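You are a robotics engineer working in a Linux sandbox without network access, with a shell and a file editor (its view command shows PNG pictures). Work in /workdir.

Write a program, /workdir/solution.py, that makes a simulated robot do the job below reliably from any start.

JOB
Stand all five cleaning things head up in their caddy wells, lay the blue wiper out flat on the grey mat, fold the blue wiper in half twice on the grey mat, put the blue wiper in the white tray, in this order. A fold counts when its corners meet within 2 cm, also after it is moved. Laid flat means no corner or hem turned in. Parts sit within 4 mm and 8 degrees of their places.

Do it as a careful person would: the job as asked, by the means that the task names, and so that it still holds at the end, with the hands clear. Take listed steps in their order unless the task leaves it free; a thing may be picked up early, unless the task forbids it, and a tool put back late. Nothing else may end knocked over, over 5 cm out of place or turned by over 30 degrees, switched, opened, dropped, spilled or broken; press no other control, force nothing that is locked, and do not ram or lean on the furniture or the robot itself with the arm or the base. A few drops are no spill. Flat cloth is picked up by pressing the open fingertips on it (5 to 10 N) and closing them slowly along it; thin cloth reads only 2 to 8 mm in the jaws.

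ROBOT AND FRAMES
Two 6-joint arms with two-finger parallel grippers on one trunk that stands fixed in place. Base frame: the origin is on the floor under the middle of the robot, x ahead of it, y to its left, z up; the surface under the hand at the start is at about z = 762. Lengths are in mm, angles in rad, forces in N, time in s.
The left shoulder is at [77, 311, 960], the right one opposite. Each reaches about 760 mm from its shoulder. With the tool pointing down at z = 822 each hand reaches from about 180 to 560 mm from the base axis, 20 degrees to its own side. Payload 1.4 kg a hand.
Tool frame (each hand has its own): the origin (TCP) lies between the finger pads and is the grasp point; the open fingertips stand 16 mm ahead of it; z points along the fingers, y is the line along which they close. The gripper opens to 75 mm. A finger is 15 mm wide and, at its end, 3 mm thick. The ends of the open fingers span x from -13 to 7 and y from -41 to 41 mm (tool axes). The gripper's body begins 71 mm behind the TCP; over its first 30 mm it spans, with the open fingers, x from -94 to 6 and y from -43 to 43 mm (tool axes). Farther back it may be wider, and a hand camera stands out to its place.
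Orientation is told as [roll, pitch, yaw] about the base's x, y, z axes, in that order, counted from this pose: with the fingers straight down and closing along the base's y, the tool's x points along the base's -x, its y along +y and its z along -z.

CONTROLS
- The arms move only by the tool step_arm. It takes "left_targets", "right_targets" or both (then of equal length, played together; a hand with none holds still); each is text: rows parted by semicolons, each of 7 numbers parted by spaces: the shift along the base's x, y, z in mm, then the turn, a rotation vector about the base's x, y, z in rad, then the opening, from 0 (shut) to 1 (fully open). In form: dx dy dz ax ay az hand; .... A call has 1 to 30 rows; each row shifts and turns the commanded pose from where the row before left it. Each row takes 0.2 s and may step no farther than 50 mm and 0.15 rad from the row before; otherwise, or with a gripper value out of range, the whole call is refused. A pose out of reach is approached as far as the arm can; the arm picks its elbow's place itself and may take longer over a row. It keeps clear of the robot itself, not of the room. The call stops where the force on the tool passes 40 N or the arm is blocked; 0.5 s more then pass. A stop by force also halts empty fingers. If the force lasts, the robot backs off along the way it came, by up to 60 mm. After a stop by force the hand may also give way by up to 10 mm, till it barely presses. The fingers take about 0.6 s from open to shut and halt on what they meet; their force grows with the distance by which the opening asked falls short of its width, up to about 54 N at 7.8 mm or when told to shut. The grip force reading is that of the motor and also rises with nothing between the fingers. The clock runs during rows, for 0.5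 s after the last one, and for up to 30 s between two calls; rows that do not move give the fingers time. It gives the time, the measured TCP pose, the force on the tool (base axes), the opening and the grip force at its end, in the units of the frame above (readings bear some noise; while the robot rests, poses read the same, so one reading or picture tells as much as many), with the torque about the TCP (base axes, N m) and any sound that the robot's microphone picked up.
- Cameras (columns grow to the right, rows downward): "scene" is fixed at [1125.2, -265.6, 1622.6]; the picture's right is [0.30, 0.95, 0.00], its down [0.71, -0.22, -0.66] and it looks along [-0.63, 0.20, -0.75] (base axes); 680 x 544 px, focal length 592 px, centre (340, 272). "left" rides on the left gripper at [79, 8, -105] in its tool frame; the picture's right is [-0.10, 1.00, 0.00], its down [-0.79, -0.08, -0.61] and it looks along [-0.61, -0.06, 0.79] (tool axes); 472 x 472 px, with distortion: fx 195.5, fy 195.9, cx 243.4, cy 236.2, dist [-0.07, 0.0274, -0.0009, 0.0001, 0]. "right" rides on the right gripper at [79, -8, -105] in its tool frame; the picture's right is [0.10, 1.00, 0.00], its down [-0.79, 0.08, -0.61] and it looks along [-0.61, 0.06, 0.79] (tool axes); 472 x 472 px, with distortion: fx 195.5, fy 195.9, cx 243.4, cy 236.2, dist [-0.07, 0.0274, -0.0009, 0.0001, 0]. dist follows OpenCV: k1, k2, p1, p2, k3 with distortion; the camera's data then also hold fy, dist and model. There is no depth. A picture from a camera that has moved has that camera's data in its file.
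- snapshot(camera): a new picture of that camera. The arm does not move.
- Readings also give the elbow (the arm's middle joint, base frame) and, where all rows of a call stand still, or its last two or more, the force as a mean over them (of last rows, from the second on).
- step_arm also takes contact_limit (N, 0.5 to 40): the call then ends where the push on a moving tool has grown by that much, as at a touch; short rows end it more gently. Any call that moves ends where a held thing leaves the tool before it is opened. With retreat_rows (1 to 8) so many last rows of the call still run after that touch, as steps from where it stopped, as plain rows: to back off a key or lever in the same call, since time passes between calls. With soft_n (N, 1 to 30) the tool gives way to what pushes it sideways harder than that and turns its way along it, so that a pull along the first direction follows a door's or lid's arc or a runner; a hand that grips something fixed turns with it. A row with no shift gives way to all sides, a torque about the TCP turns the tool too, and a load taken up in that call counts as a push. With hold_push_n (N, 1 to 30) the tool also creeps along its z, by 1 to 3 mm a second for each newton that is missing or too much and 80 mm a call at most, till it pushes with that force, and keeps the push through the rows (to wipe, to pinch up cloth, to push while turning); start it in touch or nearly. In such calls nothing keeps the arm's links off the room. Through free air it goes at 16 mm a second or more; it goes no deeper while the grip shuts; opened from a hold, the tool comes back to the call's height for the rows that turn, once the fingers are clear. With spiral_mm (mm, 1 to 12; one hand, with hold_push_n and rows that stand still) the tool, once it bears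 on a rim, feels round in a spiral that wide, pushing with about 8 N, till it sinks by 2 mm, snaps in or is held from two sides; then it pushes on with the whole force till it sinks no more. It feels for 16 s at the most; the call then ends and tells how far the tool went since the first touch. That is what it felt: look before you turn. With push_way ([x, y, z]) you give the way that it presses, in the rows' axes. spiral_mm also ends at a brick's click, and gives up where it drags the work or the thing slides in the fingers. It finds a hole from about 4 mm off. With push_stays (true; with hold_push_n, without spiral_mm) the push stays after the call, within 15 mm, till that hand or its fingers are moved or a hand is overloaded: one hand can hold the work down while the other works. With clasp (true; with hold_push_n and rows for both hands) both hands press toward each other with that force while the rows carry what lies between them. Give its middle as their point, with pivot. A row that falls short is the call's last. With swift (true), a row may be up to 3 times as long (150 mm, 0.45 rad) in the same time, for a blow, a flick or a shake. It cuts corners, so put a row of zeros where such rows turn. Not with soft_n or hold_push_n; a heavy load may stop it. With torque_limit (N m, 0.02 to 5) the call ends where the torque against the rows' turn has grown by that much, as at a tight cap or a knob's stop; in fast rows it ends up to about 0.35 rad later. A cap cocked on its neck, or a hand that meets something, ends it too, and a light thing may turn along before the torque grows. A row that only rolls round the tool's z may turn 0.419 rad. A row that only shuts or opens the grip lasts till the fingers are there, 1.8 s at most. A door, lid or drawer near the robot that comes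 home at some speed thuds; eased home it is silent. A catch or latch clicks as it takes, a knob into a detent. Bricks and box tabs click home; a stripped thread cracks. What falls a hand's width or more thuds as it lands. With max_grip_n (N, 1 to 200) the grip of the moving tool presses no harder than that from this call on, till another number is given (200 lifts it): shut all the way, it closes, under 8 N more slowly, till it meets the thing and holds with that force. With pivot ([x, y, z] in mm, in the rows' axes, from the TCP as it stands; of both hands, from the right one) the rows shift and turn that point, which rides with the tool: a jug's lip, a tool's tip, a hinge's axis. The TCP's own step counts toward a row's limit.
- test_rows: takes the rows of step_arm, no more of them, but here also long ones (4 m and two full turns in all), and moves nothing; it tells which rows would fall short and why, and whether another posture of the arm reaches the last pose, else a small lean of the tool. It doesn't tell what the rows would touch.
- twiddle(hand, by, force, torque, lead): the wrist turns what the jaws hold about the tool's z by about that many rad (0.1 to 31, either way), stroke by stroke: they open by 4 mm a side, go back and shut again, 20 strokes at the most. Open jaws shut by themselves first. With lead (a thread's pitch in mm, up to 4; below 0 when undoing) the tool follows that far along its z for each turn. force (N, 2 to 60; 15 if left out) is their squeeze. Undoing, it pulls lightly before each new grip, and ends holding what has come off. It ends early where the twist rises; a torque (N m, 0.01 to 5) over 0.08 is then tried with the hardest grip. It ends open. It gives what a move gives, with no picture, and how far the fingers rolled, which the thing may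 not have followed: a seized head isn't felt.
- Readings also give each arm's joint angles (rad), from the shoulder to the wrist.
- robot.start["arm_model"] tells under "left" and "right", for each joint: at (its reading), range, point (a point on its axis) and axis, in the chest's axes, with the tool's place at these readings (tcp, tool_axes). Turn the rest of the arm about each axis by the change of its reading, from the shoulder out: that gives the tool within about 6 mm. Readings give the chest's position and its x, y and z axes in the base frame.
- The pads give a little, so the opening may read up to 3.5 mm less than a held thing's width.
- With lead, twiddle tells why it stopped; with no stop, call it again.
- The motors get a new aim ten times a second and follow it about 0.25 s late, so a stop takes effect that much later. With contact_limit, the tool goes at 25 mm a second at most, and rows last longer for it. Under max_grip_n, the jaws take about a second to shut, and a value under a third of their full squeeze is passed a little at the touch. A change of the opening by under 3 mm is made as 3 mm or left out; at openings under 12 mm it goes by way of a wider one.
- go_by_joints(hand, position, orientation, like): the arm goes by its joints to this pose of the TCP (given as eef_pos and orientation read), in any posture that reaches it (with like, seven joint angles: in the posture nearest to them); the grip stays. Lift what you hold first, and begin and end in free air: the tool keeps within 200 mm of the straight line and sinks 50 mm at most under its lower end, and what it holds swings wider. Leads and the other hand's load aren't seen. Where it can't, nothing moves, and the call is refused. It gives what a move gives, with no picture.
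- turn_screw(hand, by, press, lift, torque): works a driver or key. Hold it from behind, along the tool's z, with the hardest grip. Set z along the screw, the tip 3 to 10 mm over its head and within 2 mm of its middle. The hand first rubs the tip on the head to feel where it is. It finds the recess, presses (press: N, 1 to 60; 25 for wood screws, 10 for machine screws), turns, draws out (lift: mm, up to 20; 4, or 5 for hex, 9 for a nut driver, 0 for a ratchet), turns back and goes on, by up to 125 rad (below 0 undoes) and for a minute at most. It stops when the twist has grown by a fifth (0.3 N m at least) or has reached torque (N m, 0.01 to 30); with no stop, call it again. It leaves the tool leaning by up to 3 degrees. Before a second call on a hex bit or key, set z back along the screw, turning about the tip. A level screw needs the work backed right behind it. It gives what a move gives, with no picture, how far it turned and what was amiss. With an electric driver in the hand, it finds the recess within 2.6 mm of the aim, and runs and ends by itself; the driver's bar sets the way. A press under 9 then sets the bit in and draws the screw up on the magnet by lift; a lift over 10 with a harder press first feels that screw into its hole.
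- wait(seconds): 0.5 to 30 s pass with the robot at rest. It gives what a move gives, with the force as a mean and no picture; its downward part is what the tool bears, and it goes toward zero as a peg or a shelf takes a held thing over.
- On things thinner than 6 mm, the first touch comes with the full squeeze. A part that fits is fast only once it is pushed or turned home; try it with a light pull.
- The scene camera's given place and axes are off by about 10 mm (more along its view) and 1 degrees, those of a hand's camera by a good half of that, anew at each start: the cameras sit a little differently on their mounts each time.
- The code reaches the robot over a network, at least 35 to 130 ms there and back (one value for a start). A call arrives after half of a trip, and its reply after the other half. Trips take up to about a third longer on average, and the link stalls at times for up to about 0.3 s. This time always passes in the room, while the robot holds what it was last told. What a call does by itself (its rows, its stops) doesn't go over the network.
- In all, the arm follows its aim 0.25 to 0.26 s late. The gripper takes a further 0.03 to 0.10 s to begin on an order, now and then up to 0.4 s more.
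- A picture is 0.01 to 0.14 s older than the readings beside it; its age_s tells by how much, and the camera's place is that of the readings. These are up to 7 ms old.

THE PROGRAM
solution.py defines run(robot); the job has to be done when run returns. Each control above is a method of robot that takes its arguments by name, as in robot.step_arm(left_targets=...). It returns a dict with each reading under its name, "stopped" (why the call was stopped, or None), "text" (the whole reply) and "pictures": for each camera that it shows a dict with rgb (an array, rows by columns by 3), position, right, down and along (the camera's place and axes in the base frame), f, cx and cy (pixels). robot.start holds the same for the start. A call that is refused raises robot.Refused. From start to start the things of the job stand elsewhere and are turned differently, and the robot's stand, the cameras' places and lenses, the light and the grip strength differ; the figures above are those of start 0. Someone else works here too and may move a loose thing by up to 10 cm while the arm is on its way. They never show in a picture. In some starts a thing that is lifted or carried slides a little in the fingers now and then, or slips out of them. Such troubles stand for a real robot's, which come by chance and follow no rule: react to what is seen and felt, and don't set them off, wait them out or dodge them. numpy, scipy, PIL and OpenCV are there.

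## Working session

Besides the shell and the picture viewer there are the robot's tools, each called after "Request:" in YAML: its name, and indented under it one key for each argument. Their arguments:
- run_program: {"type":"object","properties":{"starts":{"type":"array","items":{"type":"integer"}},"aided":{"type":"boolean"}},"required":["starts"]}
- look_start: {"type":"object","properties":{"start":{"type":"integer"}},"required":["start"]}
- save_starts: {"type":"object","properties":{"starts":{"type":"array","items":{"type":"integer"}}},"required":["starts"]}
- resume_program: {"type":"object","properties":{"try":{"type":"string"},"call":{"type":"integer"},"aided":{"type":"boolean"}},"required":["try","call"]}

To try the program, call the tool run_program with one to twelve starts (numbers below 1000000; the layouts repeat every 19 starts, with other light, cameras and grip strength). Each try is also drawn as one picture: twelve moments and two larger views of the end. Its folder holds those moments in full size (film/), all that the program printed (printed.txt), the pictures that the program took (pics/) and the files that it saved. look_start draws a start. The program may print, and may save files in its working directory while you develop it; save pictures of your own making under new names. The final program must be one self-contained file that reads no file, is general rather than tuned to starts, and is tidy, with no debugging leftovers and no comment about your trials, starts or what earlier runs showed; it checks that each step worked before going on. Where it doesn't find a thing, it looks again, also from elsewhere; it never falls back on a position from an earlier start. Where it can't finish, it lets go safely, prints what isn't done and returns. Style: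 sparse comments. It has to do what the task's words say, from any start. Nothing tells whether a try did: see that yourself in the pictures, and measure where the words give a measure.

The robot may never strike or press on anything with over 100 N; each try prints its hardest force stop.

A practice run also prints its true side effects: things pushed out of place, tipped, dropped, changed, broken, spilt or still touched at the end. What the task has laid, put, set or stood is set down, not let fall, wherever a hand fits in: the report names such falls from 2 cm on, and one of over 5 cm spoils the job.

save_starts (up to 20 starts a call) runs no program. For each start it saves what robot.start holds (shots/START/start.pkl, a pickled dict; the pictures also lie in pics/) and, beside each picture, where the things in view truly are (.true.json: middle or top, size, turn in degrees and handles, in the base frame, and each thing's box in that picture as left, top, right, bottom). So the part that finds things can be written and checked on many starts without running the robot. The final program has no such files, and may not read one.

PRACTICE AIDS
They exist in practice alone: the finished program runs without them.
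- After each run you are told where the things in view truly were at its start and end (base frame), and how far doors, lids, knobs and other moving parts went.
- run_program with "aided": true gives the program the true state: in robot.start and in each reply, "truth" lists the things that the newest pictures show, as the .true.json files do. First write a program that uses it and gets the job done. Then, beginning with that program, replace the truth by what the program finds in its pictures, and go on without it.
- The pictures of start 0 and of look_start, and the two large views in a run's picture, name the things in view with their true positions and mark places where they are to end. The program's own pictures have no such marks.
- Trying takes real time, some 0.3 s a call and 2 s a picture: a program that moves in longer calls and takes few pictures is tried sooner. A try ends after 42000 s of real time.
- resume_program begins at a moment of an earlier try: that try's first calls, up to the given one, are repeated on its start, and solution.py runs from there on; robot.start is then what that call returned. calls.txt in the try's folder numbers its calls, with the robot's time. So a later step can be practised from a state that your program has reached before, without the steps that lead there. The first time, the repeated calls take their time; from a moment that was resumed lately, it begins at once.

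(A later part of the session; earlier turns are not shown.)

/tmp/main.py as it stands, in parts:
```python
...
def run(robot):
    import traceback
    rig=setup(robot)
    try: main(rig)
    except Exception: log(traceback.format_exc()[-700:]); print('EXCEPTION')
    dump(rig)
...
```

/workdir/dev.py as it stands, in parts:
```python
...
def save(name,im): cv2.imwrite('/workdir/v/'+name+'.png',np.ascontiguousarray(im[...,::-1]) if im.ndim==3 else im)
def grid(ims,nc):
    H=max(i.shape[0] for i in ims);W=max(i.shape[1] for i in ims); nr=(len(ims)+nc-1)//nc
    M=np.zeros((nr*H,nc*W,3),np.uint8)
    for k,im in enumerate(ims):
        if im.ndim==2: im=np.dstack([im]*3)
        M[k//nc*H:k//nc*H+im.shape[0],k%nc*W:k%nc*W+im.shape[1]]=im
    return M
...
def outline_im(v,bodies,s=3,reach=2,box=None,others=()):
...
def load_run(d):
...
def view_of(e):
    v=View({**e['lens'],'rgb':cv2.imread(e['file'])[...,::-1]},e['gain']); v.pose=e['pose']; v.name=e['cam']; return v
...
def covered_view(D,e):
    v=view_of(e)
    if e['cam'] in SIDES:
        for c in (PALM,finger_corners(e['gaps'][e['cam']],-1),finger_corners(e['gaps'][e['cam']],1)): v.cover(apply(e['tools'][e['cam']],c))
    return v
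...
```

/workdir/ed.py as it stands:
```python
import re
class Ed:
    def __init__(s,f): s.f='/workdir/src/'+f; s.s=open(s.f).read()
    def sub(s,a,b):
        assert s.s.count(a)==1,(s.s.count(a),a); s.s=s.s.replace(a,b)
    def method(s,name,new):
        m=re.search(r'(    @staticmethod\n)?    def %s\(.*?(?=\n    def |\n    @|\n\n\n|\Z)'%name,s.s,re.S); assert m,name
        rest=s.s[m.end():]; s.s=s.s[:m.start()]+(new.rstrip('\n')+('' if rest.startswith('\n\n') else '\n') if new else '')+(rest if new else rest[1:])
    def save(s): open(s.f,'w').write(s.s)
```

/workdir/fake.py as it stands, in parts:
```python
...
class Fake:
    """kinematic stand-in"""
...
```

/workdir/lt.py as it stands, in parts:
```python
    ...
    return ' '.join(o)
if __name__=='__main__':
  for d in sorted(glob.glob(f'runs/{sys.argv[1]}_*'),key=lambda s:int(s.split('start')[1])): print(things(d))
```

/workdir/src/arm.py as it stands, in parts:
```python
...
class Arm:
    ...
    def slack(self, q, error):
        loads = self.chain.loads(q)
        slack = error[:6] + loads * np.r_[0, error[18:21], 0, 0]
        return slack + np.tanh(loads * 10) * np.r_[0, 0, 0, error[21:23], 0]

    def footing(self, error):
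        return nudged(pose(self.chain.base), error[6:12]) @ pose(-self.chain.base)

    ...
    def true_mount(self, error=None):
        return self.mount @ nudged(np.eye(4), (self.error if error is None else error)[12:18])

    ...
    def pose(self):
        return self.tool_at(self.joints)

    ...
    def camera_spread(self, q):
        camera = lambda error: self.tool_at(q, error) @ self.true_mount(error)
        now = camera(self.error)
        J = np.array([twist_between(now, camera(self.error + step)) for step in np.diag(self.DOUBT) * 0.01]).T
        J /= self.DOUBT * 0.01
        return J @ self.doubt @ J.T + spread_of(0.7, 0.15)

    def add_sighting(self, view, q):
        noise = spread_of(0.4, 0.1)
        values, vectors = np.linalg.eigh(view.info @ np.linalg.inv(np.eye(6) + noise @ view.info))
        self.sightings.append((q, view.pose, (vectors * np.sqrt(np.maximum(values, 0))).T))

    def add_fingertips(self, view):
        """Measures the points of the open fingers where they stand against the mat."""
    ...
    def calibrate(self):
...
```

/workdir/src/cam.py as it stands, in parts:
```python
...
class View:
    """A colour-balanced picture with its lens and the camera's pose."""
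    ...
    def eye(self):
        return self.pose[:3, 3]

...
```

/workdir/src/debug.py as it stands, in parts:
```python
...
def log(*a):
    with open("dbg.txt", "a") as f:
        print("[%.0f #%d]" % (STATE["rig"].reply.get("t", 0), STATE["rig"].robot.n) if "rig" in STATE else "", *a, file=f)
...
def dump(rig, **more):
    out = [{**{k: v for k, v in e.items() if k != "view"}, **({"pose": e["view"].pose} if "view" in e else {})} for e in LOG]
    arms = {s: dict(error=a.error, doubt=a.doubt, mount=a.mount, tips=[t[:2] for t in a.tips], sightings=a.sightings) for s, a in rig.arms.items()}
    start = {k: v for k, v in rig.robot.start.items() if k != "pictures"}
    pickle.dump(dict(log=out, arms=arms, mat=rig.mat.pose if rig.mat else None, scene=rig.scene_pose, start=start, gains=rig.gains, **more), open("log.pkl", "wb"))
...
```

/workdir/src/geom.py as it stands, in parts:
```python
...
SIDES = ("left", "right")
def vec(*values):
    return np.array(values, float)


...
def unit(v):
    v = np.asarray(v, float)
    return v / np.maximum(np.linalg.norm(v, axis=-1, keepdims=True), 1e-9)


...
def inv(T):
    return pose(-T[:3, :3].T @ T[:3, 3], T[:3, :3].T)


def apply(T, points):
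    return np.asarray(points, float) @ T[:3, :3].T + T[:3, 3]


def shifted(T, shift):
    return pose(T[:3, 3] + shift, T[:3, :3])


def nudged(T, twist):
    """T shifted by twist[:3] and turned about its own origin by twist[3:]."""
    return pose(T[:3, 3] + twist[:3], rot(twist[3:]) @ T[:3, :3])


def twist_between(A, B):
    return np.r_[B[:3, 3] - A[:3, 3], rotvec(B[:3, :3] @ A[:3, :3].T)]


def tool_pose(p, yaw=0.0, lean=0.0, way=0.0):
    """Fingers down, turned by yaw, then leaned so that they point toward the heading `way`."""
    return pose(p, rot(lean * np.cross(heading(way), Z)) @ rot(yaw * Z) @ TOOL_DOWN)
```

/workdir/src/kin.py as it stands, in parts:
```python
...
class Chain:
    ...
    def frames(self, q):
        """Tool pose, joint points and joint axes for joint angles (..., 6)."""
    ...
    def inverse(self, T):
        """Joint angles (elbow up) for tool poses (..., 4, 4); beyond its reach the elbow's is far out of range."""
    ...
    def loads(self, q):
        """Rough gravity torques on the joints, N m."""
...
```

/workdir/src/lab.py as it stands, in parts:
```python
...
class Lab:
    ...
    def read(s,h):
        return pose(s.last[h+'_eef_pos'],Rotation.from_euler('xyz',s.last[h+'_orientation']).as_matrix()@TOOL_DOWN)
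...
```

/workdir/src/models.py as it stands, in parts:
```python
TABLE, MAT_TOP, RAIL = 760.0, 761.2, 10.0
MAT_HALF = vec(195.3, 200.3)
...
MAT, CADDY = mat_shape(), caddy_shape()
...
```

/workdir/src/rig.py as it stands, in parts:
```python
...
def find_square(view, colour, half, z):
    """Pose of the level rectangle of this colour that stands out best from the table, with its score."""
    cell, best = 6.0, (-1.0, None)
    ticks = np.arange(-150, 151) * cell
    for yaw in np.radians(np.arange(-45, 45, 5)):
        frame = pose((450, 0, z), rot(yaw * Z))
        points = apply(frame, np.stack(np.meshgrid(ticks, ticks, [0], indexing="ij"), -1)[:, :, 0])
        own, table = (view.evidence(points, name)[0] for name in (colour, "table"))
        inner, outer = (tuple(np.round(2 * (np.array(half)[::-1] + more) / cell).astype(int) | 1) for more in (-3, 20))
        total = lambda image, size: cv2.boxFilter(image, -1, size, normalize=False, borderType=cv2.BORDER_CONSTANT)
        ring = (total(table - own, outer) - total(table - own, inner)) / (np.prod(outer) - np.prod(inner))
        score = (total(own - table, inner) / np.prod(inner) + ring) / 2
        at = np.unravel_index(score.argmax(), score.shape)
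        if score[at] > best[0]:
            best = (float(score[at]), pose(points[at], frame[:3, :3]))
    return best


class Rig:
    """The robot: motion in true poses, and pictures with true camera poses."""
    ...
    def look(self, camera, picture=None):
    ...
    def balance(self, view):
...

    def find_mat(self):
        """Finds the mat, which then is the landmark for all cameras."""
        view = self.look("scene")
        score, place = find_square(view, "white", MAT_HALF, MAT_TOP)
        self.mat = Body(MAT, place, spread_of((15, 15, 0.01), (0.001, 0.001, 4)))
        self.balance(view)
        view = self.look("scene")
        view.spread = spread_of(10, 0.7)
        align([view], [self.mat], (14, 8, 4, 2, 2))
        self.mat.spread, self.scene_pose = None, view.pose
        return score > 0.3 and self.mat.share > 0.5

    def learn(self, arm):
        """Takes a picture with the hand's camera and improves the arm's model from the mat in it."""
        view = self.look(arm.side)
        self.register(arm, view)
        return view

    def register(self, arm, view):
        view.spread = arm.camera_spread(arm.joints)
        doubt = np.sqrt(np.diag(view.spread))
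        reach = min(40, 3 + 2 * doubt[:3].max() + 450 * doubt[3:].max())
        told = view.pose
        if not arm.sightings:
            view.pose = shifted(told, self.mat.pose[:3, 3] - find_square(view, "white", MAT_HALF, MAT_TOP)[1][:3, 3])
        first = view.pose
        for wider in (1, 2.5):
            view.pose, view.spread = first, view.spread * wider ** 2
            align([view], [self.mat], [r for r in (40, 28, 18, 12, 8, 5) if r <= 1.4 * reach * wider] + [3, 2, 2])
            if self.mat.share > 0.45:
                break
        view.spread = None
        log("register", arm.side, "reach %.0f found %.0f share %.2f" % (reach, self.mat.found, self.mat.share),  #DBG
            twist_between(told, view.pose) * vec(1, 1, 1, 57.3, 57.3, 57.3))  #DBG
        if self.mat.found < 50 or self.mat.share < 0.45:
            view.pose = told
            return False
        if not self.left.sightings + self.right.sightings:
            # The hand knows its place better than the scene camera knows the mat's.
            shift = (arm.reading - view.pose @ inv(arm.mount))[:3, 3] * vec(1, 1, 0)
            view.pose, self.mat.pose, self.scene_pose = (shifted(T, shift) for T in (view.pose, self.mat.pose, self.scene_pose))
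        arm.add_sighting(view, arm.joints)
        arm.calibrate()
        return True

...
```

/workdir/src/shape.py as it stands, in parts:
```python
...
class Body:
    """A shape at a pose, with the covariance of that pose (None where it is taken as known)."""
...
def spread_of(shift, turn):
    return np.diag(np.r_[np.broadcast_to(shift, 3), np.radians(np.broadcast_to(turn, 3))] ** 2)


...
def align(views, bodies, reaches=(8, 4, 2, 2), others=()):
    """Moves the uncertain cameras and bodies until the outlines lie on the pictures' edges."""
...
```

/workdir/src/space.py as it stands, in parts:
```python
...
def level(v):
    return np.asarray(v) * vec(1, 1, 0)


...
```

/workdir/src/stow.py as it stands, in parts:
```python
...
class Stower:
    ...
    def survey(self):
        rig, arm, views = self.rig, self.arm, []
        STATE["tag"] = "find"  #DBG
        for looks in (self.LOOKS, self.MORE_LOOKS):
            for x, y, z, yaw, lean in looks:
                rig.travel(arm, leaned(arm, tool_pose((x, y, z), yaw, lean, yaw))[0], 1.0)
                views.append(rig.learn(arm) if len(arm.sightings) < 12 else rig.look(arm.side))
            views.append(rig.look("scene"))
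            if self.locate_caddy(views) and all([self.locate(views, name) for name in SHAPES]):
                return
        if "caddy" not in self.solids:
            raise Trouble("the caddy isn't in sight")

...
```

```bash
cd /workdir && ls runs | tail -14 && grep register runs/097_start24/dbg.txt | head -22 && grep -E "^\S+ \S+ (left|right) " runs/097_start24/dbg.txt; tail -12 runs/097_start37/trace.txt | cut -c1-170; python3 - <<'E'
import pickle,glob,json
for n in (5,24,0,1,2):
    for f in glob.glob(f'runs/09*_start{n}/log.pkl')[-1:]:
        D=pickle.load(open(f,'rb')); print(n,[ (t['size'],t['yaw'],t['top']) for t in D['start']['truth'] if t['name']=='grey mat'])
E
```

```text
095_start22
096_start25
097_start19
097_start20
097_start23
097_start24
097_start27
097_start28
097_start30
097_start31
097_start33
097_start35
097_start36
097_start37
[5 #6] register right reach 40 found 183 share 0.96 [21.  20.5  3.5 -1.6  0.1  1.4]
[9 #9] register right reach 18 found 155 share 0.94 [-3.9  3.7  1.6 -0.1  0.2  0. ]
[14 #12] register right reach 12 found 120 share 0.94 [ 2.7 -0.7 -0.8 -1.1  0.6 -0.3]
[19 #15] register right reach 8 found 129 share 1.00 [-2.9 -0.8 -0.9 -0.1  0.2 -0.2]
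[24 #18] register right reach 7 found 151 share 0.94 [ 0.1  1.1  0.  -0.1 -0.1 -0. ]
[28 #21] register right reach 7 found 132 share 0.96 [ 0.1  0.  -0.1 -0.   0.1 -0.1]
[33 #24] register right reach 7 found 111 share 0.79 [ 0.5  0.4  0.3  0.  -0.3  0. ]
[37 #27] register right reach 6 found 98 share 0.83 [-0.1  0.1  0.3  0.   0.   0.1]
[45 #31] register left reach 40 found 147 share 0.74 [-11.9 -54.9  15.3   2.1  -3.6   0.6]
[50 #34] register left reach 25 found 102 share 0.57 [ -5.8 -10.5   0.2   1.9  -0.6   0.4]
[54 #37] register left reach 14 found 92 share 0.69 [ 2.9  9.5  0.8 -0.5  0.3  0.2]
[60 #40] register left reach 10 found 93 share 0.65 [ 2.9 -0.9  1.6  0.2 -0.2  0.1]
[65 #43] register left reach 8 found 91 share 0.54 [ 0.8  0.4 -1.1  0.3 -0.1  0. ]
[68 #46] register left reach 8 found 93 share 0.65 [-0.1  0.9 -0.4 -0.5  0.2 -0.1]
[73 #49] register left reach 8 found 78 share 0.83 [ 0.7  1.5 -1.6 -0.   0.2 -0.2]
[77 #52] register left reach 7 found 95 share 0.76 [-0.6  0.8 -1.1 -0.1  0.1  0.1]
[84 #55] register left reach 10 found 52 share 0.86 [ 2.1  2.8  0.2 -0.5 -0.7  0.3]
[87 #57] register left reach 8 found 127 share 0.81 [ 0.6  1.1  0.5 -0.  -0.4  0. ]
[90 #59] register left reach 7 found 118 share 1.00 [ 0.1  1.2  0.5  0.1 -0.1  0. ]
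[93 #61] register left reach 7 found 66 share 0.76 [ 0.1  0.1 -0.1 -0.1 -0.   0. ]
[37 #27] right 8 7 [-0.2  0.2 -1.2  1.4  0.9 -2.7] [-6.2 12.5 -0.3] [-0.1 -0.2 -1.1] [3.  5.2 1. ] [-0.7 -0.2 -0.2]
[77 #52] left 8 8 [-0.1 -0.3 -0.8 -5.   0.  -0.6] [-24.7  -4.8   2.8] [-0.  -0.4  0.4] [-5.4  3.6 -4.5] [ 0.8  0.5 -0.3]
#201 359.3 l n8 d [12.6 -4.1 -8.1] lag [-2.1  0.4 -3.5] q [-0.3, 0.18, -0.02, 0.57, -1.32, -0.77] F [-2.6 -0.6  2.7]  
#203 361.6 l n1 d [  9.9 -21.5   0.6] lag [-0.5 -1.3  2.4] q [-0.03, -0.36, -0.04, 0.39, -0.86, -0.9] F [ 0.9  0.  -1.7]  
#205 365.2 l n9 d [ 1.7 -2.2 -7.9] lag [-3.1 -2.3 -4.9] q [-0.01, 0.65, 0.12, -0.56, -1.14, -0.15] F [-0.9  0.7  0. ]  
#206 366.5 l n3 d [ -3.2  -1.4 -13.6] lag [ -7.4  -4.  -23.2] q [0.32, 1.99, 0.02, 0.89, -0.99, -0.59] F [-6.3  3.4 10.7]  
#207 367.7 l n3 d [ -5.2  -1.  -10.8] lag [-10.8  -5.5 -37.3] q [0.63, 2.95, -0.03, 2.14, -0.73, -0.79] F [-8.5  4.9 14. ]  
#208 368.6 l n1 d [-3.6 -1.2 -2.3] lag [-12.8  -7.  -41.7] q [0.89, 2.98, 0.17, 2.9, -0.5, -0.84] F [-7.8  4.5 13.3]  
#209 372.7 l n17 d [-12.   -1.1 -32.4] lag [-24.2   4.7 -65.6] q [0.05, 2.73, 1.3, 8.01, -0.68, -0.87] F [-3.4  1.1 13.4]  
#210 375.3 l n10 d [24.2 -4.8 65.5] lag [-2.  -1.9 -2.3] q [-0.14, 0.02, 0.02, 0.47, -1.38, -0.18] F [-0.8  0.5  1.9]  
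#211 376.2 l n1 d [-4.3  9.3  1.5] lag [-0.7 -0.1  7.9] q [-0.27, -1.25, 0.33, 0.62, -1.26, -0.63] F [ 0.4 -0.9 -1.7]  
#213 377.5 l n1 d [-6.3 10.6  1.5] lag [-1.2 -0.3  4.6] q [-0.3, -0.9, -0.05, 1.29, -1.52, -0.84] F [ 2.3 -1.2 -2. ]  
#217 380.2 l n3 d [ 0.9  0.3 31.5] lag [-1.5 -1.5  7.8] q [-0.15, -1.08, 0.22, 0.38, -1.28, -0.37] F [ 2.2  0.  -0.4]  
#218 383.5 l n11 d [-139.9  -90.2  -63.5] lag [-2.2 -2.5 -6.2] q [0.11, 1.62, -0.12, -1.63, -0.85, -0.11] F [-1.2  0.5  1.5]  stopped in row 11 (left hand): the force on 
24 [([396.0, 386.0], -90.0, [505.0, 0.0, 762.0])]
0 [([396.0, 386.0], -90.0, [455.0, -50.0, 762.0])]
1 [([396.0, 386.0], -90.0, [455.0, -100.0, 762.0])]
2 [([396.0, 386.0], -90.0, [405.0, -50.0, 762.0])]
```

```bash
cd /workdir && cat > t_c.py <<'E'
# replays the calibration of a run offline: t_c.py run [run..]; env V=1 draws
exec(open('fake.py').read())
def replay(d,draw=False):
    D=load_run(d); cp=pickle.load(open(glob.glob(d+'/cp_*_cal.pkl')[0],'rb'))
    rig=Rig(Fake(cp['start'])); rig.mat,rig.scene_pose,rig.gains=Body(MAT,cp['mat']),cp['scene'],cp['gains']
    rig.right.sightings=cp['arms']['right']['sightings']; arm=rig.left; views=[]
    for e in [e for e in D['log'] if e['cam']=='left' and e['n']<=cp['n']]:
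        v=covered_view(D,e); arm.joints=e['joints']['left']; v.pose=arm.pose@arm.true_mount(); v.joints=arm.joints
        if rig.register(arm,v): arm.add_fingertips(v)
        views.append(v)
    arm.calibrate(); e=arm.error
    print(np.degrees(e[:6]),e[6:9],np.degrees(e[9:12]),e[12:15],np.degrees(e[15:18]))
    if draw: save('a',grid([outline_im(v,[rig.mat],2) for v in views[:2]],2))
    return rig,views
if __name__=='__main__':
    for d in sys.argv[1:]: replay('runs/'+d,os.environ.get('V'))
E
V=1 python3 t_c.py 097_start24 | tail -3
```

```text
register left reach 8 found 83 share 0.79 [ 0.91  1.68 -1.66 -0.03  0.19 -0.24]
register left reach 7 found 96 share 0.76 [-0.54  0.85 -1.12 -0.12  0.06  0.09]
[-0.06 -0.32 -0.84 -5.01  0.02 -0.61] [-25.36  -4.81   2.63] [ 0.02 -0.46  0.37] [-5.34  3.53 -4.57] [ 0.75  0.52 -0.37]
```

View /workdir/v/a.png

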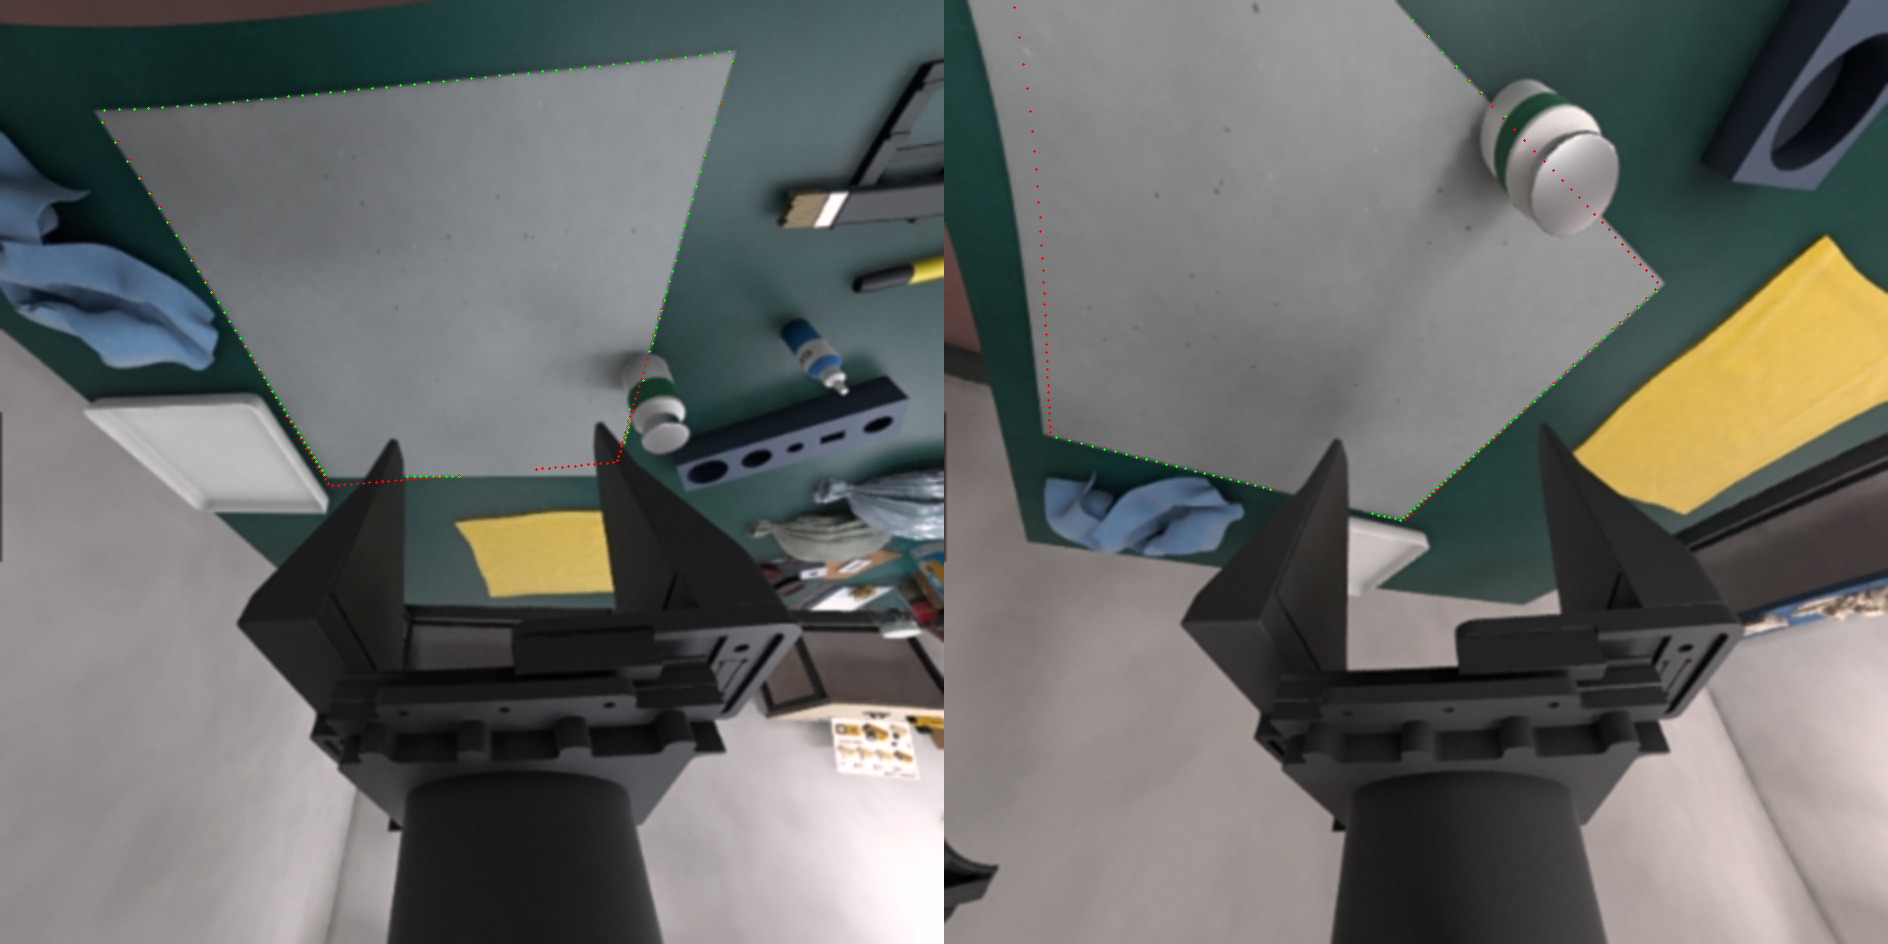

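```bash
cd /workdir && cat > /tmp/a.py <<'E'
exec(open('fake.py').read())
D=load_run('runs/097_start24')
es=[e for e in D['log'] if e['cam']=='left'][:8]
print({k:v for k,v in es[0]['lens'].items() if k in('f','fy','cx','cy','dist','model','age_s')})
print({k:v for k,v in D['log'][3]['lens'].items() if k in('f','fy','cx','cy','dist','model','age_s')})
for e in D['log'][:22:3]: print(e['n'],e['cam'],[(t['top'],t['yaw'],t['size']) for t in e['truth'] or [] if 'mat' in t['name']])
M=Body(MAT,D['mat'])
es=[e for e in D['log'] if e['cam']=='scene']
save('a',grid([outline_im(view_of(e),[M],3,box='auto') for e in (es[1],es[2])],2))
E
python3 /tmp/a.py
```

```text
{'f': 195.5, 'cx': 243.4, 'cy': 236.2, 'fy': 195.9, 'dist': array([-0.07,  0.03, -0.  ,  0.  ,  0.  ]), 'model': 'radial', 'age_s': 0.035}
{'f': 195.5, 'cx': 243.4, 'cy': 236.2, 'fy': 195.9, 'dist': array([-0.07,  0.03, -0.  ,  0.  ,  0.  ]), 'model': 'radial', 'age_s': 0.041}
1 scene [([505.0, 0.0, 762.0], -90.0, [396.0, 386.0])]
9 right [([505.0, 0.0, 762.0], -90.0, [396.0, 386.0])]
18 right [([505.0, 0.0, 762.0], -90.0, [396.0, 386.0])]
27 right [([505.0, 0.0, 762.0], -90.0, [396.0, 386.0])]
37 left [([505.0, 0.0, 762.0], -90.0, [396.0, 386.0])]
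46 left [([505.0, 0.0, 762.0], -90.0, [396.0, 386.0])]
55 left [([505.0, 0.0, 762.0], -90.0, [396.0, 386.0])]
61 left [([505.0, 0.0, 762.0], -90.0, [396.0, 386.0])]
```

View /workdir/v/a.png

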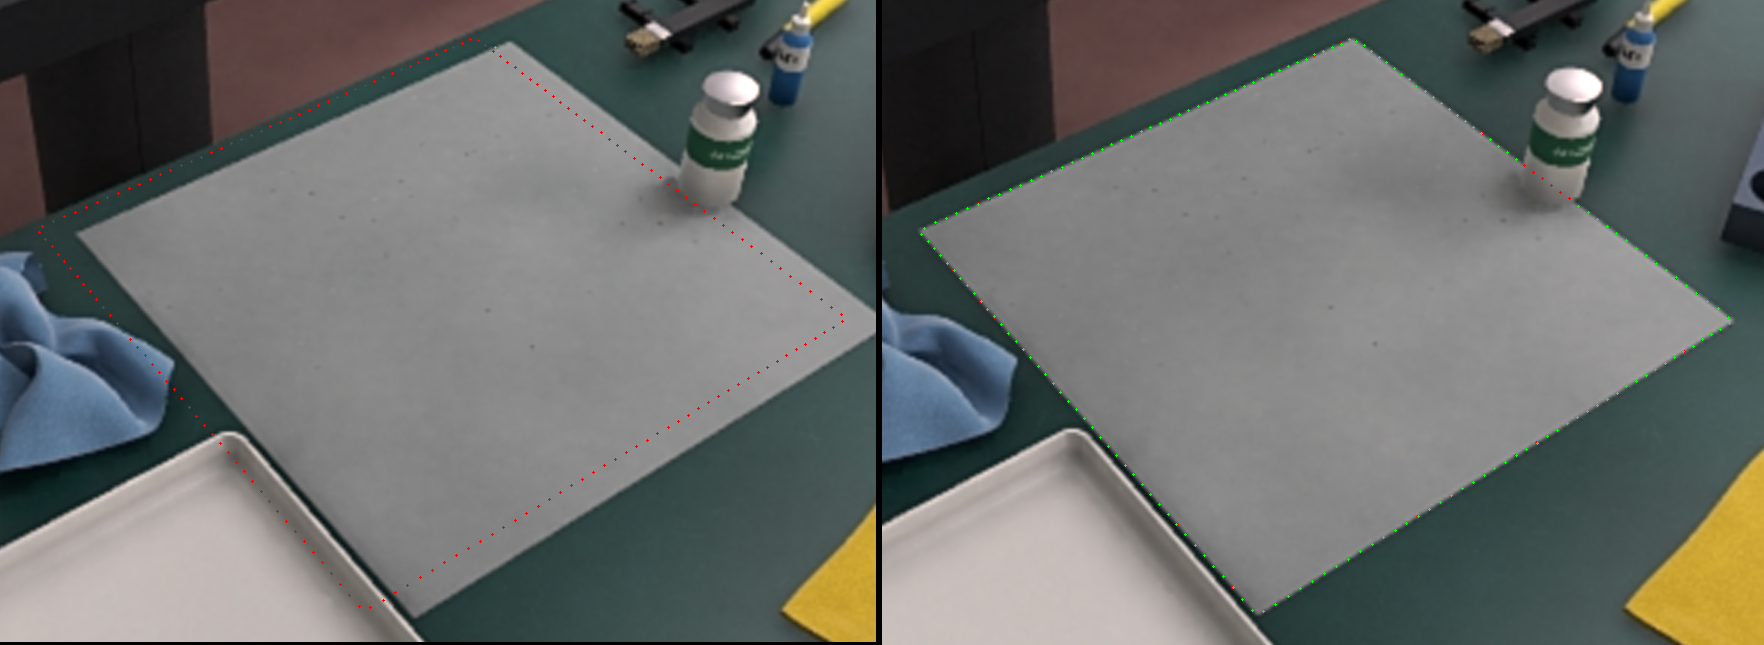

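```bash
cd /workdir && cat > /tmp/a.py <<'E'
exec(open('fake.py').read())
D=load_run('runs/097_start24')
es=[e for e in D['log'] if e['cam']=='left'][:5]
M=Body(MAT,D['mat']); rng=np.random.default_rng(0)
for e in es:
    v=covered_view(D,e); P=v.pose; out=[]
    for k in range(12):
        v.pose=nudged(P,rng.normal(size=6)*vec(15,15,10,.04,.04,.04)); v.spread=spread_of(60,12)
        align([v],[M],(40,40,28,28,18,12,8,5,3,2,2)); out.append((M.found,M.share,twist_between(P,v.pose)*vec(1,1,1,57,57,57),twist_between(v.told,v.pose)*vec(1,1,1,57,57,57)))
    out.sort(key=lambda o:-o[0]); print(e['n'],'%.0f %.2f'%out[0][:2],*out[0][2:],[round(o[1],2).item() for o in out])
E
python3 /tmp/a.py
```

```text
31 187 0.89 [ -6.45  48.77 -15.41  -6.04  -1.34  -0.47] [-18.54  -6.71  -0.47  -3.58  -4.76   0.31] [0.89, 0.89, 0.89, 0.89, 0.89, 0.89, 0.89, 0.89, 0.89, 0.89, 0.89, 0.88]
34 166 0.92 [ 12.42   8.5  -11.16  -1.63   0.4   -0.75] [-6.68 -2.89 -4.6  -2.58 -4.54 -0.04] [0.92, 0.92, 0.92, 0.92, 0.92, 0.92, 0.92, 0.92, 0.92, 0.92, 0.92, 0.92]
37 116 0.93 [ 8.    0.69 -9.75 -0.66 -0.31 -0.45] [-3.   -9.81  3.43 -3.64 -4.16  0.12] [0.93, 0.93, 0.93, 0.93, 0.93, 0.93, 0.93, 0.93, 0.93, 0.93, 0.93, 0.93]
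40 132 0.94 [ 15.82   6.14 -14.55  -1.89   1.03  -1.29] [-7.26 -1.73 -3.27 -3.18 -4.23 -0.26] [0.94, 0.94, 0.94, 0.94, 0.94, 0.94, 0.94, 0.94, 0.94, 0.94, 0.94, 0.94]
43 143 0.85 [ 3.55  9.77 -7.   -1.3   0.22 -0.49] [-10.4    1.57  -3.03  -1.55  -4.98  -0.12] [0.85, 0.85, 0.85, 0.84, 0.84, 0.84, 0.84, 0.84, 0.84, 0.57, 0.57, 0.57]
```

```bash
cd /workdir && cat > /tmp/e.py <<'E'
from ed import Ed
e=Ed('rig.py')
e.method('register','''    def register(self, arm, view):
        told, spread, wide = view.pose, arm.camera_spread(arm.joints), spread_of(25, 4)
        doubt = np.sqrt(np.diag(spread))
        starts = [(told, spread, 4 + 3 * doubt[:3].max() + 630 * doubt[3:].max()), (told, wide, 28)]
        if not arm.sightings:
            starts += [(shifted(told, self.mat.pose[:3, 3] - find_square(view, "white", MAT_HALF, MAT_TOP)[:3, 3]), wide, 40)]
        found = share = 0
        for view.pose, view.spread, reach in starts:
            align([view], [self.mat], [r for r in (40, 28, 18, 12, 8, 5) if r <= reach] + [3, 2, 2])
            if self.mat.found > 1.12 * found:
                found, share, best = self.mat.found, self.mat.share, (view.pose, view.info)
            if share > 0.88:
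                break
        view.pose, view.spread = told, None
        log("register", arm.side, "found %.0f share %.2f" % (found, share), found and twist_between(told, best[0]) * vec(1, 1, 1, 57.3, 57.3, 57.3))  #DBG
        if found < 50 or share < 0.5:
            return False
        view.pose, view.info = best
        if not self.left.sightings + self.right.sightings:
            # The hand knows its place better than the scene camera knows the mat's.
            shift = level((arm.reading - view.pose @ inv(arm.mount))[:3, 3])
            view.pose, self.mat.pose, self.scene_pose = (shifted(T, shift) for T in (view.pose, self.mat.pose, self.scene_pose))
        arm.add_sighting(view, arm.joints)
        arm.calibrate()
        return True
''')
e.method('find_mat','''    def find_mat(self):
        """Finds the mat, which then is the landmark for all cameras."""
        view = self.look("scene")
        self.mat = Body(MAT, find_square(view, "white", MAT_HALF, MAT_TOP))
        self.balance(view)
        view, fits = self.look("scene"), []
        for shift in (0, 35 * X, -35 * X, 35 * Y, -35 * Y):
            mat = Body(MAT, shifted(self.mat.pose, shift), spread_of((15, 15, 0.01), (0.001, 0.001, 4)))
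            view.pose, view.spread = view.told, spread_of(10, 0.7)
            align([view], [mat], (14, 8, 4, 2, 2))
            fits.append((mat.share, mat.pose, view.pose))
            if mat.share > 0.75:
                break
        share, self.mat.pose, place = max(fits, key=lambda fit: fit[0])
        log("mat share %.2f" % share, len(fits))  #DBG
        self.scene_pose = place if share > 0.5 else None
        return share > 0.5
''')
e.sub('''stands out best from the table, with its score."""''','''stands out best from the table."""''')
e.sub('''pose(points[at], frame[:3, :3]))
    return best
''','''pose(points[at], frame[:3, :3]))
    return best[1]
''')
e.save()
E
python3 /tmp/e.py 2>&1 || PYTHONPATH=. python3 /tmp/e.py; time python3 t_c.py 097_start24 097_start35
```

```text
register left found 186 share 0.88 [-18.29  -6.3    0.04  -3.96  -4.93   0.31]
register left found 164 share 0.91 [ 6.73 -1.37 -5.1   0.12  0.21 -0.25]
register left found 115 share 0.91 [ 6.22  8.21 -1.23 -0.03 -1.06  0.16]
register left found 132 share 0.94 [10.73 -3.49 -1.69  0.22  0.9  -0.21]
register left found 142 share 0.84 [-1.12  2.22  1.14 -0.02  0.14 -0.24]
register left found 132 share 0.93 [-0.76  0.07  2.34  0.11  0.13  0.04]
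register left found 83 share 0.66 [ 0.13  4.74  5.66 -1.03  0.83 -0.28]
register left found 114 share 0.91 [ 7.82 -1.89 -0.01  0.17  0.84 -0.35]
[ 0.08 -0.71  0.4  -6.28 -0.8   0.16] [-18.7    9.57   0.48] [-0.14 -1.03 -0.49] [-5.25  1.75 -5.43] [ 0.07  0.51 -0.43]
register left found 183 share 0.95 [-9.6  -8.35  3.4  -2.48 -1.95 -2.74]
register left found 183 share 1.00 [ 0.55 -0.12  0.96  0.78  0.06 -0.09]
register left found 151 share 1.00 [ 0.85 -1.19 -0.32  0.04  0.1  -0.13]
register left found 171 share 1.00 [ 3.8  -2.08  3.27  0.31  0.3  -0.23]
register left found 158 share 0.98 [ 8.72  4.09 -3.19  0.    1.47  0.03]
register left found 141 share 1.00 [ -7.71 -13.58  -6.     1.86  -1.07   0.21]
register left found 75 share 1.00 [ 0.84 -0.8   0.24 -0.12 -0.06  0.12]
register left found 123 share 1.00 [-0.12  0.25 -0.06  0.08  0.07 -0.01]
[ 0.09 -0.05 -0.22 -3.87 -0.71 -2.01] [-9.14  1.84 -0.71] [-0.02 -0.96 -0.53] [-5.12  3.98 -4.15] [ 0.69 -0.2   0.08]
real	0m7.681s
user	0m7.593s
sys	0m0.253s
```

```bash
cd /workdir && cat src/kin.py && cat > /tmp/g.py <<'E'
exec(open('fake.py').read())
out=[]
for d in sorted(glob.glob('runs/09[037]_start*')):
    if not os.path.exists(d+'/log.pkl') or not glob.glob(d+'/cp_*_cal.pkl'): continue
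    D=load_run(d); cp=pickle.load(open(glob.glob(d+'/cp_*_cal.pkl')[0],'rb')); M=Body(MAT,D['mat'])
    for side in SIDES:
        S=[]
        for e in [e for e in D['log'] if e['cam']==side][:26]:
            v=covered_view(D,e); v.spread=spread_of(25,4)
            try: align([v],[M],(28,18,12,8,5,3,2,2) if e['n']<54 else (12,8,5,3,2,2))
            except Exception: continue
            if M.found>50 and M.share>0.7: S.append((e['joints'][side],v.pose,v.info,e['n']))
        out.append(dict(d=d,side=side,start=cp['start'],S=S,tips=cp['arms'][side]['tips']))
pickle.dump(out,open('sight.pkl','wb')); print(len(out),[len(o['S']) for o in out])
E
time python3 /tmp/g.py
```

```text
def turns(axis, angles):
    """Rotation matrices about one axis for an array of angles."""
    K = np.cross(np.eye(3), axis)
    angles = np.asarray(angles, float)[..., None, None]
    return np.eye(3) + np.sin(angles) * K + (1 - np.cos(angles)) * (K @ K)


class Chain:
    """Kinematics of an arm with a base turn, three parallel joints and two crossing wrist joints."""

    JOINTS = [0, 1, 3, 4, 5, 6]

    def __init__(self, start, side):
        model = start["arm_model"][side]
        chest = pose(start["chest position"])
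        pick = lambda key: np.array(model[key], float)[self.JOINTS]
        self.at, self.range = pick("at"), pick("range")
        self.point, self.axis = apply(chest, pick("point")), unit(pick("axis"))
        R = Rotation.from_matrix(np.array(model["tool_axes"], float).T).as_matrix()
        self.tool = chest @ pose(model["tcp"], R)
        self.base = self.point[0]
        self.outward = np.cross(self.axis[1], Z)
        wrist = self.point[4] + self.axis[4] * ((self.point[5] - self.point[4]) @ self.axis[4])
        self.wrist = apply(inv(self.tool), wrist)
        self.links = self.in_plane(np.array([*self.point[1:4], wrist]))

    def in_plane(self, points):
        """Height plus i times reach: a turn of the parallel joints is then a complex factor."""
        return points[..., 2] + 1j * ((points - self.base) @ self.outward)

    def frames(self, q):
        """Tool pose, joint points and joint axes for joint angles (..., 6)."""
        q = np.asarray(q, float)
        R, t = np.broadcast_to(np.eye(3), q.shape[:-1] + (3, 3)), np.zeros(3)
        points, axes = [], []
        for j in range(6):
            points.append(R @ self.point[j] + t)
            axes.append(R @ self.axis[j])
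            R = R @ turns(self.axis[j], q[..., j] - self.at[j])
            t = points[j] - R @ self.point[j]
        T = np.zeros(q.shape[:-1] + (4, 4))
        T[..., :3, :3], T[..., :3, 3], T[..., 3, 3] = R, t, 1
        return T @ self.tool, np.stack(points, -2), np.stack(axes, -2)

    def forward(self, q):
        return self.frames(q)[0]

    def inverse(self, T):
        """Joint angles (elbow up) for tool poses (..., 4, 4); beyond its reach the elbow's is far out of range."""
        R = T[..., :3, :3]
        wrist = R @ self.wrist + T[..., :3, 3] - self.base
        swing = wrap(np.arctan2(wrist[..., 1], wrist[..., 0]) - bearing(self.outward))
        M = turns(Z, -swing) @ R @ self.tool[:3, :3].T
        across, fifth, sixth = self.axis[1], self.axis[4], self.axis[5]
        aim = M @ sixth
        slope, level = across @ np.cross(fifth, sixth), across @ sixth
        sway = np.arcsin(np.clip(aim @ across * np.sign(slope), -1, 1)) - np.arctan(level / slope)
        flat = lambda v: v[..., 2] + 1j * (v @ self.outward)
        pitch = np.angle(flat(aim) / flat(turns(fifth, sway) @ sixth))
        spun = np.swapaxes(turns(across, pitch) @ turns(fifth, sway), -1, -2) @ M @ fifth
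        roll = np.arctan2(spun @ np.cross(sixth, fifth), spun @ fifth)
        upper, fore, last = np.diff(self.links)
        span = (wrist[..., 2] + self.base[2] + 1j * np.hypot(wrist[..., 0], wrist[..., 1])
                - last * np.exp(1j * pitch) - self.links[0])
        cosine = (np.abs(span) ** 2 - abs(upper) ** 2 - abs(fore) ** 2) / (2 * abs(upper) * abs(fore))
        elbow = np.arccos(np.clip(cosine, -1, 1)) - np.angle(fore / upper)
        shoulder = np.angle(span / (upper + fore * np.exp(1j * elbow)))
        q = self.at + np.stack([swing * self.axis[0, 2], shoulder, elbow - np.clip(cosine - 1, 0, 0.2) * 5,
                                pitch - shoulder - elbow, sway, roll], -1)
        middle = self.range.mean(1)
        return middle + wrap(q - middle)

    def margin(self, q):
        """How far the joints are from their ends; a nearly straight elbow counts as one."""
        low = self.range[:, 0] + vec(0, 0, 0.25, 0, 0.1, 0)
        high = self.range[:, 1] - vec(0, 0, 0, 0, 0.1, 0)
        return np.minimum(q - low, high - q).min(-1)

    def loads(self, q):
        """Rough gravity torques on the joints, N m."""
        T, points, axes = self.frames(q)
        hand = T[..., :3, :3] @ vec(-45, 0, -90) + T[..., :3, 3]
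        centres = np.concatenate([(points[..., 1:5, :] + points[..., 2:6, :]) / 2, hand[..., None, :]], -2)
        weights = vec(11.8, 8.8, 4.4, 3.9, 6.9) * (np.arange(1, 6) >= np.arange(6)[:, None])
        moments = weights @ centres - weights.sum(1)[:, None] * points
        return (np.cross(moments, -Z) * axes).sum(-1) / 1000
72 [18, 10, 15, 10, 16, 10, 18, 10, 16, 10, 13, 10, 17, 10, 16, 9, 16, 10, 17, 10, 18, 8, 17, 10, 13, 8, 17, 8, 17, 8, 12, 8, 16, 8, 15, 8, 21, 8, 15, 8, 13, 8, 20, 8, 26, 8, 10, 8, 21, 8, 18, 8, 15, 8, 19, 8, 21, 8, 20, 8, 20, 8, 18, 8, 19, 8, 18, 8, 19, 8, 12, 8]
real	0m45.085s
user	0m42.158s
sys	0m2.216s
```

```bash
cd /workdir && cat > t_m.py <<'E'
exec(open('fake.py').read())
O=pickle.load(open('sight.pkl','rb'))
class Ext(Arm):
    kind=None
    def calibrate(s): pass
def fit(o,kind,first=None):
    a=Ext(o['start'],o['side']); v=View(o['start']['pictures'][o['side']]); tips=[(*t,v.pixels) for t in o['tips']]
    class V: pass
    for q,P,I,n in o['S']:
        w=V(); w.pose,w.info=P,I; a.add_sighting(w,q)
    q,seen,roots=(np.array(c) for c in zip(*a.sightings)); q0=a.chain.inverse(tool_pose((400,280*a.sign,850)))
    sig={'none':np.zeros(0),'gain':np.full(6,.02),'quad':np.full(12,.02),'link':np.full(6,8.),'lens':np.zeros(0),'load':np.full(12,.01),'camrot':np.full(6,1.)*vec(10,10,10,.05,.05,.05),'base':vec(20,20,20,.03,.03,.03)}[kind]
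    def cams(x):
        e=a.USUAL+x[:23]*a.DOUBT; y=x[23:]*sig; qq=q+a.slack(q,e)
        if kind in('gain','quad'): qq=qq+y[:6]*(q-q0)
        if kind=='quad': qq=qq+y[6:]*(q-q0)**2
        if kind=='load': L=a.chain.loads(q); qq=qq+y[:6]*L+y[6:]*np.tanh(L*10)
        if kind=='base': e=e.copy(); e[6:12]+=y
        T,p,ax=a.chain.frames(qq); m=a.true_mount(e); m2=m
        if kind=='link':
            for j in range(1,4): T[:,:3,3]+=y[j]*unit(p[:,j+1]-p[:,j])
            T[:,:3,3]+=y[0]*ax[:,1]+y[4]*ax[:,4]+y[5]*np.cross(ax[:,1],Z)
        if kind=='camrot': m2=m@nudged(np.eye(4),y)
        return a.footing(e)@T@m2,m
    def res(x):
        c,m=cams(x); tw=np.c_[c[:,:3,3]-seen[:,:3,3],Rotation.from_matrix(c[:,:3,:3]@seen[:,:3,:3].transpose(0,2,1)).as_rotvec()]
        return np.r_[(roots@tw[...,None]).ravel(),np.ravel([(px(apply(inv(m),p))-ap)/.6 for p,ap,px in tips]),x]
    f=optimize.least_squares(res,np.zeros(23+len(sig)),loss='soft_l1',f_scale=2.5,max_nfev=20)
    return 2*f.cost/len(q),f.x[23:]*sig,(f.fun[:6*len(q)]**2).reshape(-1,6).sum(1),a.USUAL+f.x[:23]*a.DOUBT,q
if __name__=='__main__':
  K=('none','gain','quad','link','load','camrot','base'); print(K)
  for o in O:
    if o['side']=='left' and '097' in o['d']:
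        R=[fit(o,k) for k in K]; print(o['d'][9:],np.array([r[0] for r in R]).round(1),np.degrees(R[0][3][3:6]).round(1),(R[1][1]*100).round(1))
E
time python3 t_m.py
```

```text
('none', 'gain', 'quad', 'link', 'load', 'camrot', 'base')
start19 [11.3 10.7 10.2 10.4 11.1 11.  10.7] [1.  1.2 1.8] [ 0.2  0.5  0.5 -0.  -0.4 -0. ]
start20 [14.9 14.6 13.8 14.1 14.8 14.1 14.7] [-5.5  3.4  5.3] [0.2 1.  0.4 0.1 0.4 0. ]
start23 [22.2 22.2 22.  22.  22.2 22.  22.1] [-1.4  0.4  2.5] [-0.  -0.3 -0.1 -0.  -0.   0.1]
start24 [45.2 40.2 39.8 37.7 43.7 43.9 45. ] [-7.2 -0.6  0.1] [0.5 4.4 2.6 1.8 0.2 0.2]
start27 [26.4 26.1 25.5 25.7 26.2 26.2 26.3] [-4.2 -3.8 -8. ] [-0.3  0.2 -0.2 -0.2 -0.4 -0. ]
start28 [2.3 2.  1.7 2.2 2.1 2.2 2.3] [0.5 0.  2.4] [ 0.1  0.1  0.2  0.4 -0.6  0. ]
start30 [6.2 5.8 5.  5.6 6.  6.  6.2] [-4.   0.1  0.7] [-0.   0.7  0.2 -0.3 -0.5  0. ]
start31 [20.9 20.6 20.5 20.7 20.9 20.7 20.5] [ 0.  -1.4 -1.2] [ 0.4  0.2  0.2  0.3 -0.1  0.1]
start33 [6.3 6.1 4.1 5.6 6.1 6.  6.1] [ 3.4 -2.2 -4.4] [ 0.1 -0.  -0.2 -0.2 -0.3  0.1]
start35 [80.2 79.5 77.9 78.2 79.7 67.4 80.1] [-3.4 -0.7 -2.3] [ 0.2  0.1 -0.8 -0.8  0.1 -0.1]
start36 [2.6 2.3 2.  2.3 2.6 2.4 2.4] [-0.3  1.  -5.4] [ 0.1  0.5  0.5 -0.1 -0.2  0.1]
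start37 [86.8 83.7 81.6 80.9 84.2 84.9 86.2] [-7.3 -1.6  0.5] [ 0.3  3.4  1.7 -0.2  0.2  0.1]
real	0m53.642s
user	0m53.734s
sys	0m0.080s
```

```bash
cd /workdir && cat > /tmp/a.py <<'E'
exec(open('t_m.py').read().split("if __name__")[0])
for o in O:
    if o['side']=='left' and o['d'][5:] in ('097_start24','097_start35','097_start37','097_start27'):
        r=fit(o,'none'); print(o['d'])
        for s,c in zip(o['S'],r[2]):
            if s[3]<62 or c>60: print('  ',s[3],'%.0f'%c,s[0])
print(Ext(O[0]['start'],'left').chain.range.T)
E
python3 /tmp/a.py
```

```text
runs/097_start24
   31 136 [0.56 0.55 1.04 1.42 1.64 0.55]
   34 34 [ 0.41  0.82  0.75  1.36  1.53 -0.49]
   37 28 [0.56 0.92 0.66 1.34 1.74 1.22]
   40 38 [ 0.48  1.01  0.6   1.12  1.8  -1.09]
   43 8 [ 0.26  0.72  1.13  1.27  1.09 -0.22]
   46 11 [0.69 0.72 0.82 1.32 1.98 0.8 ]
   52 48 [0.37 0.97 0.7  1.11 1.6  0.06]
   55 3 [-0.47  0.26  1.51  1.41  1.48 -1.36]
   57 8 [-0.    0.1   1.67  1.43  1.57 -0.01]
   59 28 [0.39 0.19 1.6  1.38 1.66 1.29]
   61 4 [-0.12  0.52  1.25  1.07  1.61  0.08]
runs/097_start27
   31 2 [0.53 0.58 0.97 1.45 1.63 0.52]
   34 3 [ 0.35  0.53  1.25  1.14  1.55 -0.42]
   37 2 [0.57 0.82 0.82 1.25 1.81 1.36]
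   40 2 [ 0.45  0.72  1.1   0.87  1.85 -0.98]
   43 5 [ 0.2   0.45  1.53  1.15  1.14 -0.16]
   46 2 [0.7  0.38 1.32 1.14 2.04 0.95]
   49 1 [ 0.44  0.46  1.28  1.42  1.93 -0.74]
   52 407 [0.35 1.05 0.52 1.19 1.65 0.18]
   55 2 [-0.45  0.23  1.53  1.38  1.55 -1.22]
   57 2 [0.01 0.1  1.65 1.42 1.63 0.14]
   59 1 [0.41 0.24 1.52 1.43 1.72 1.43]
   61 3 [-0.11  0.51  1.24  1.06  1.67  0.21]
runs/097_start35
   31 6 [0.7  0.54 1.05 1.43 1.65 0.69]
   34 6 [ 0.58  0.89  0.6   1.41  1.59 -0.27]
   37 9 [0.72 0.99 0.51 1.42 1.81 1.43]
   40 32 [ 0.66  1.04  0.5   1.21  1.91 -0.88]
   43 24 [0.5  1.02 0.61 1.36 1.14 0.08]
   46 1 [0.86 0.72 0.84 1.38 2.07 1.02]
   49 3 [ 0.73  0.3   1.51  1.45  1.88 -0.52]
   52 2 [0.51 0.96 0.69 1.12 1.67 0.22]
   57 2 [-0.    0.06  1.69  1.41  1.58  0.04]
   59 3 [0.4  0.2  1.55 1.43 1.67 1.34]
   61 3 [-0.14  0.47  1.28  1.05  1.62  0.1 ]
runs/097_start37
   31 54 [0.75 0.5  1.11 1.41 1.66 0.75]
   34 75 [ 0.65  0.94  0.54  1.45  1.61 -0.27]
   37 9 [0.79 0.92 0.62 1.42 1.85 1.43]
   40 18 [ 0.72  1.02  0.53  1.24  1.95 -0.9 ]
   43 26 [0.54 0.66 1.21 1.11 1.16 0.06]
   46 19 [0.94 0.63 0.93 1.42 2.08 1.04]
   49 23 [0.54 0.99 0.62 1.17 1.7  0.2 ]
   54 1 [ 0.02  0.01  1.74  1.39  1.6  -0.01]
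   56 1 [0.41 0.17 1.59 1.4  1.69 1.27]
[[-2.58 -1.54  0.03 -1.54  0.03 -2.06]
 [ 3.02  2.06  3.05  1.54  3.11  2.06]]
```

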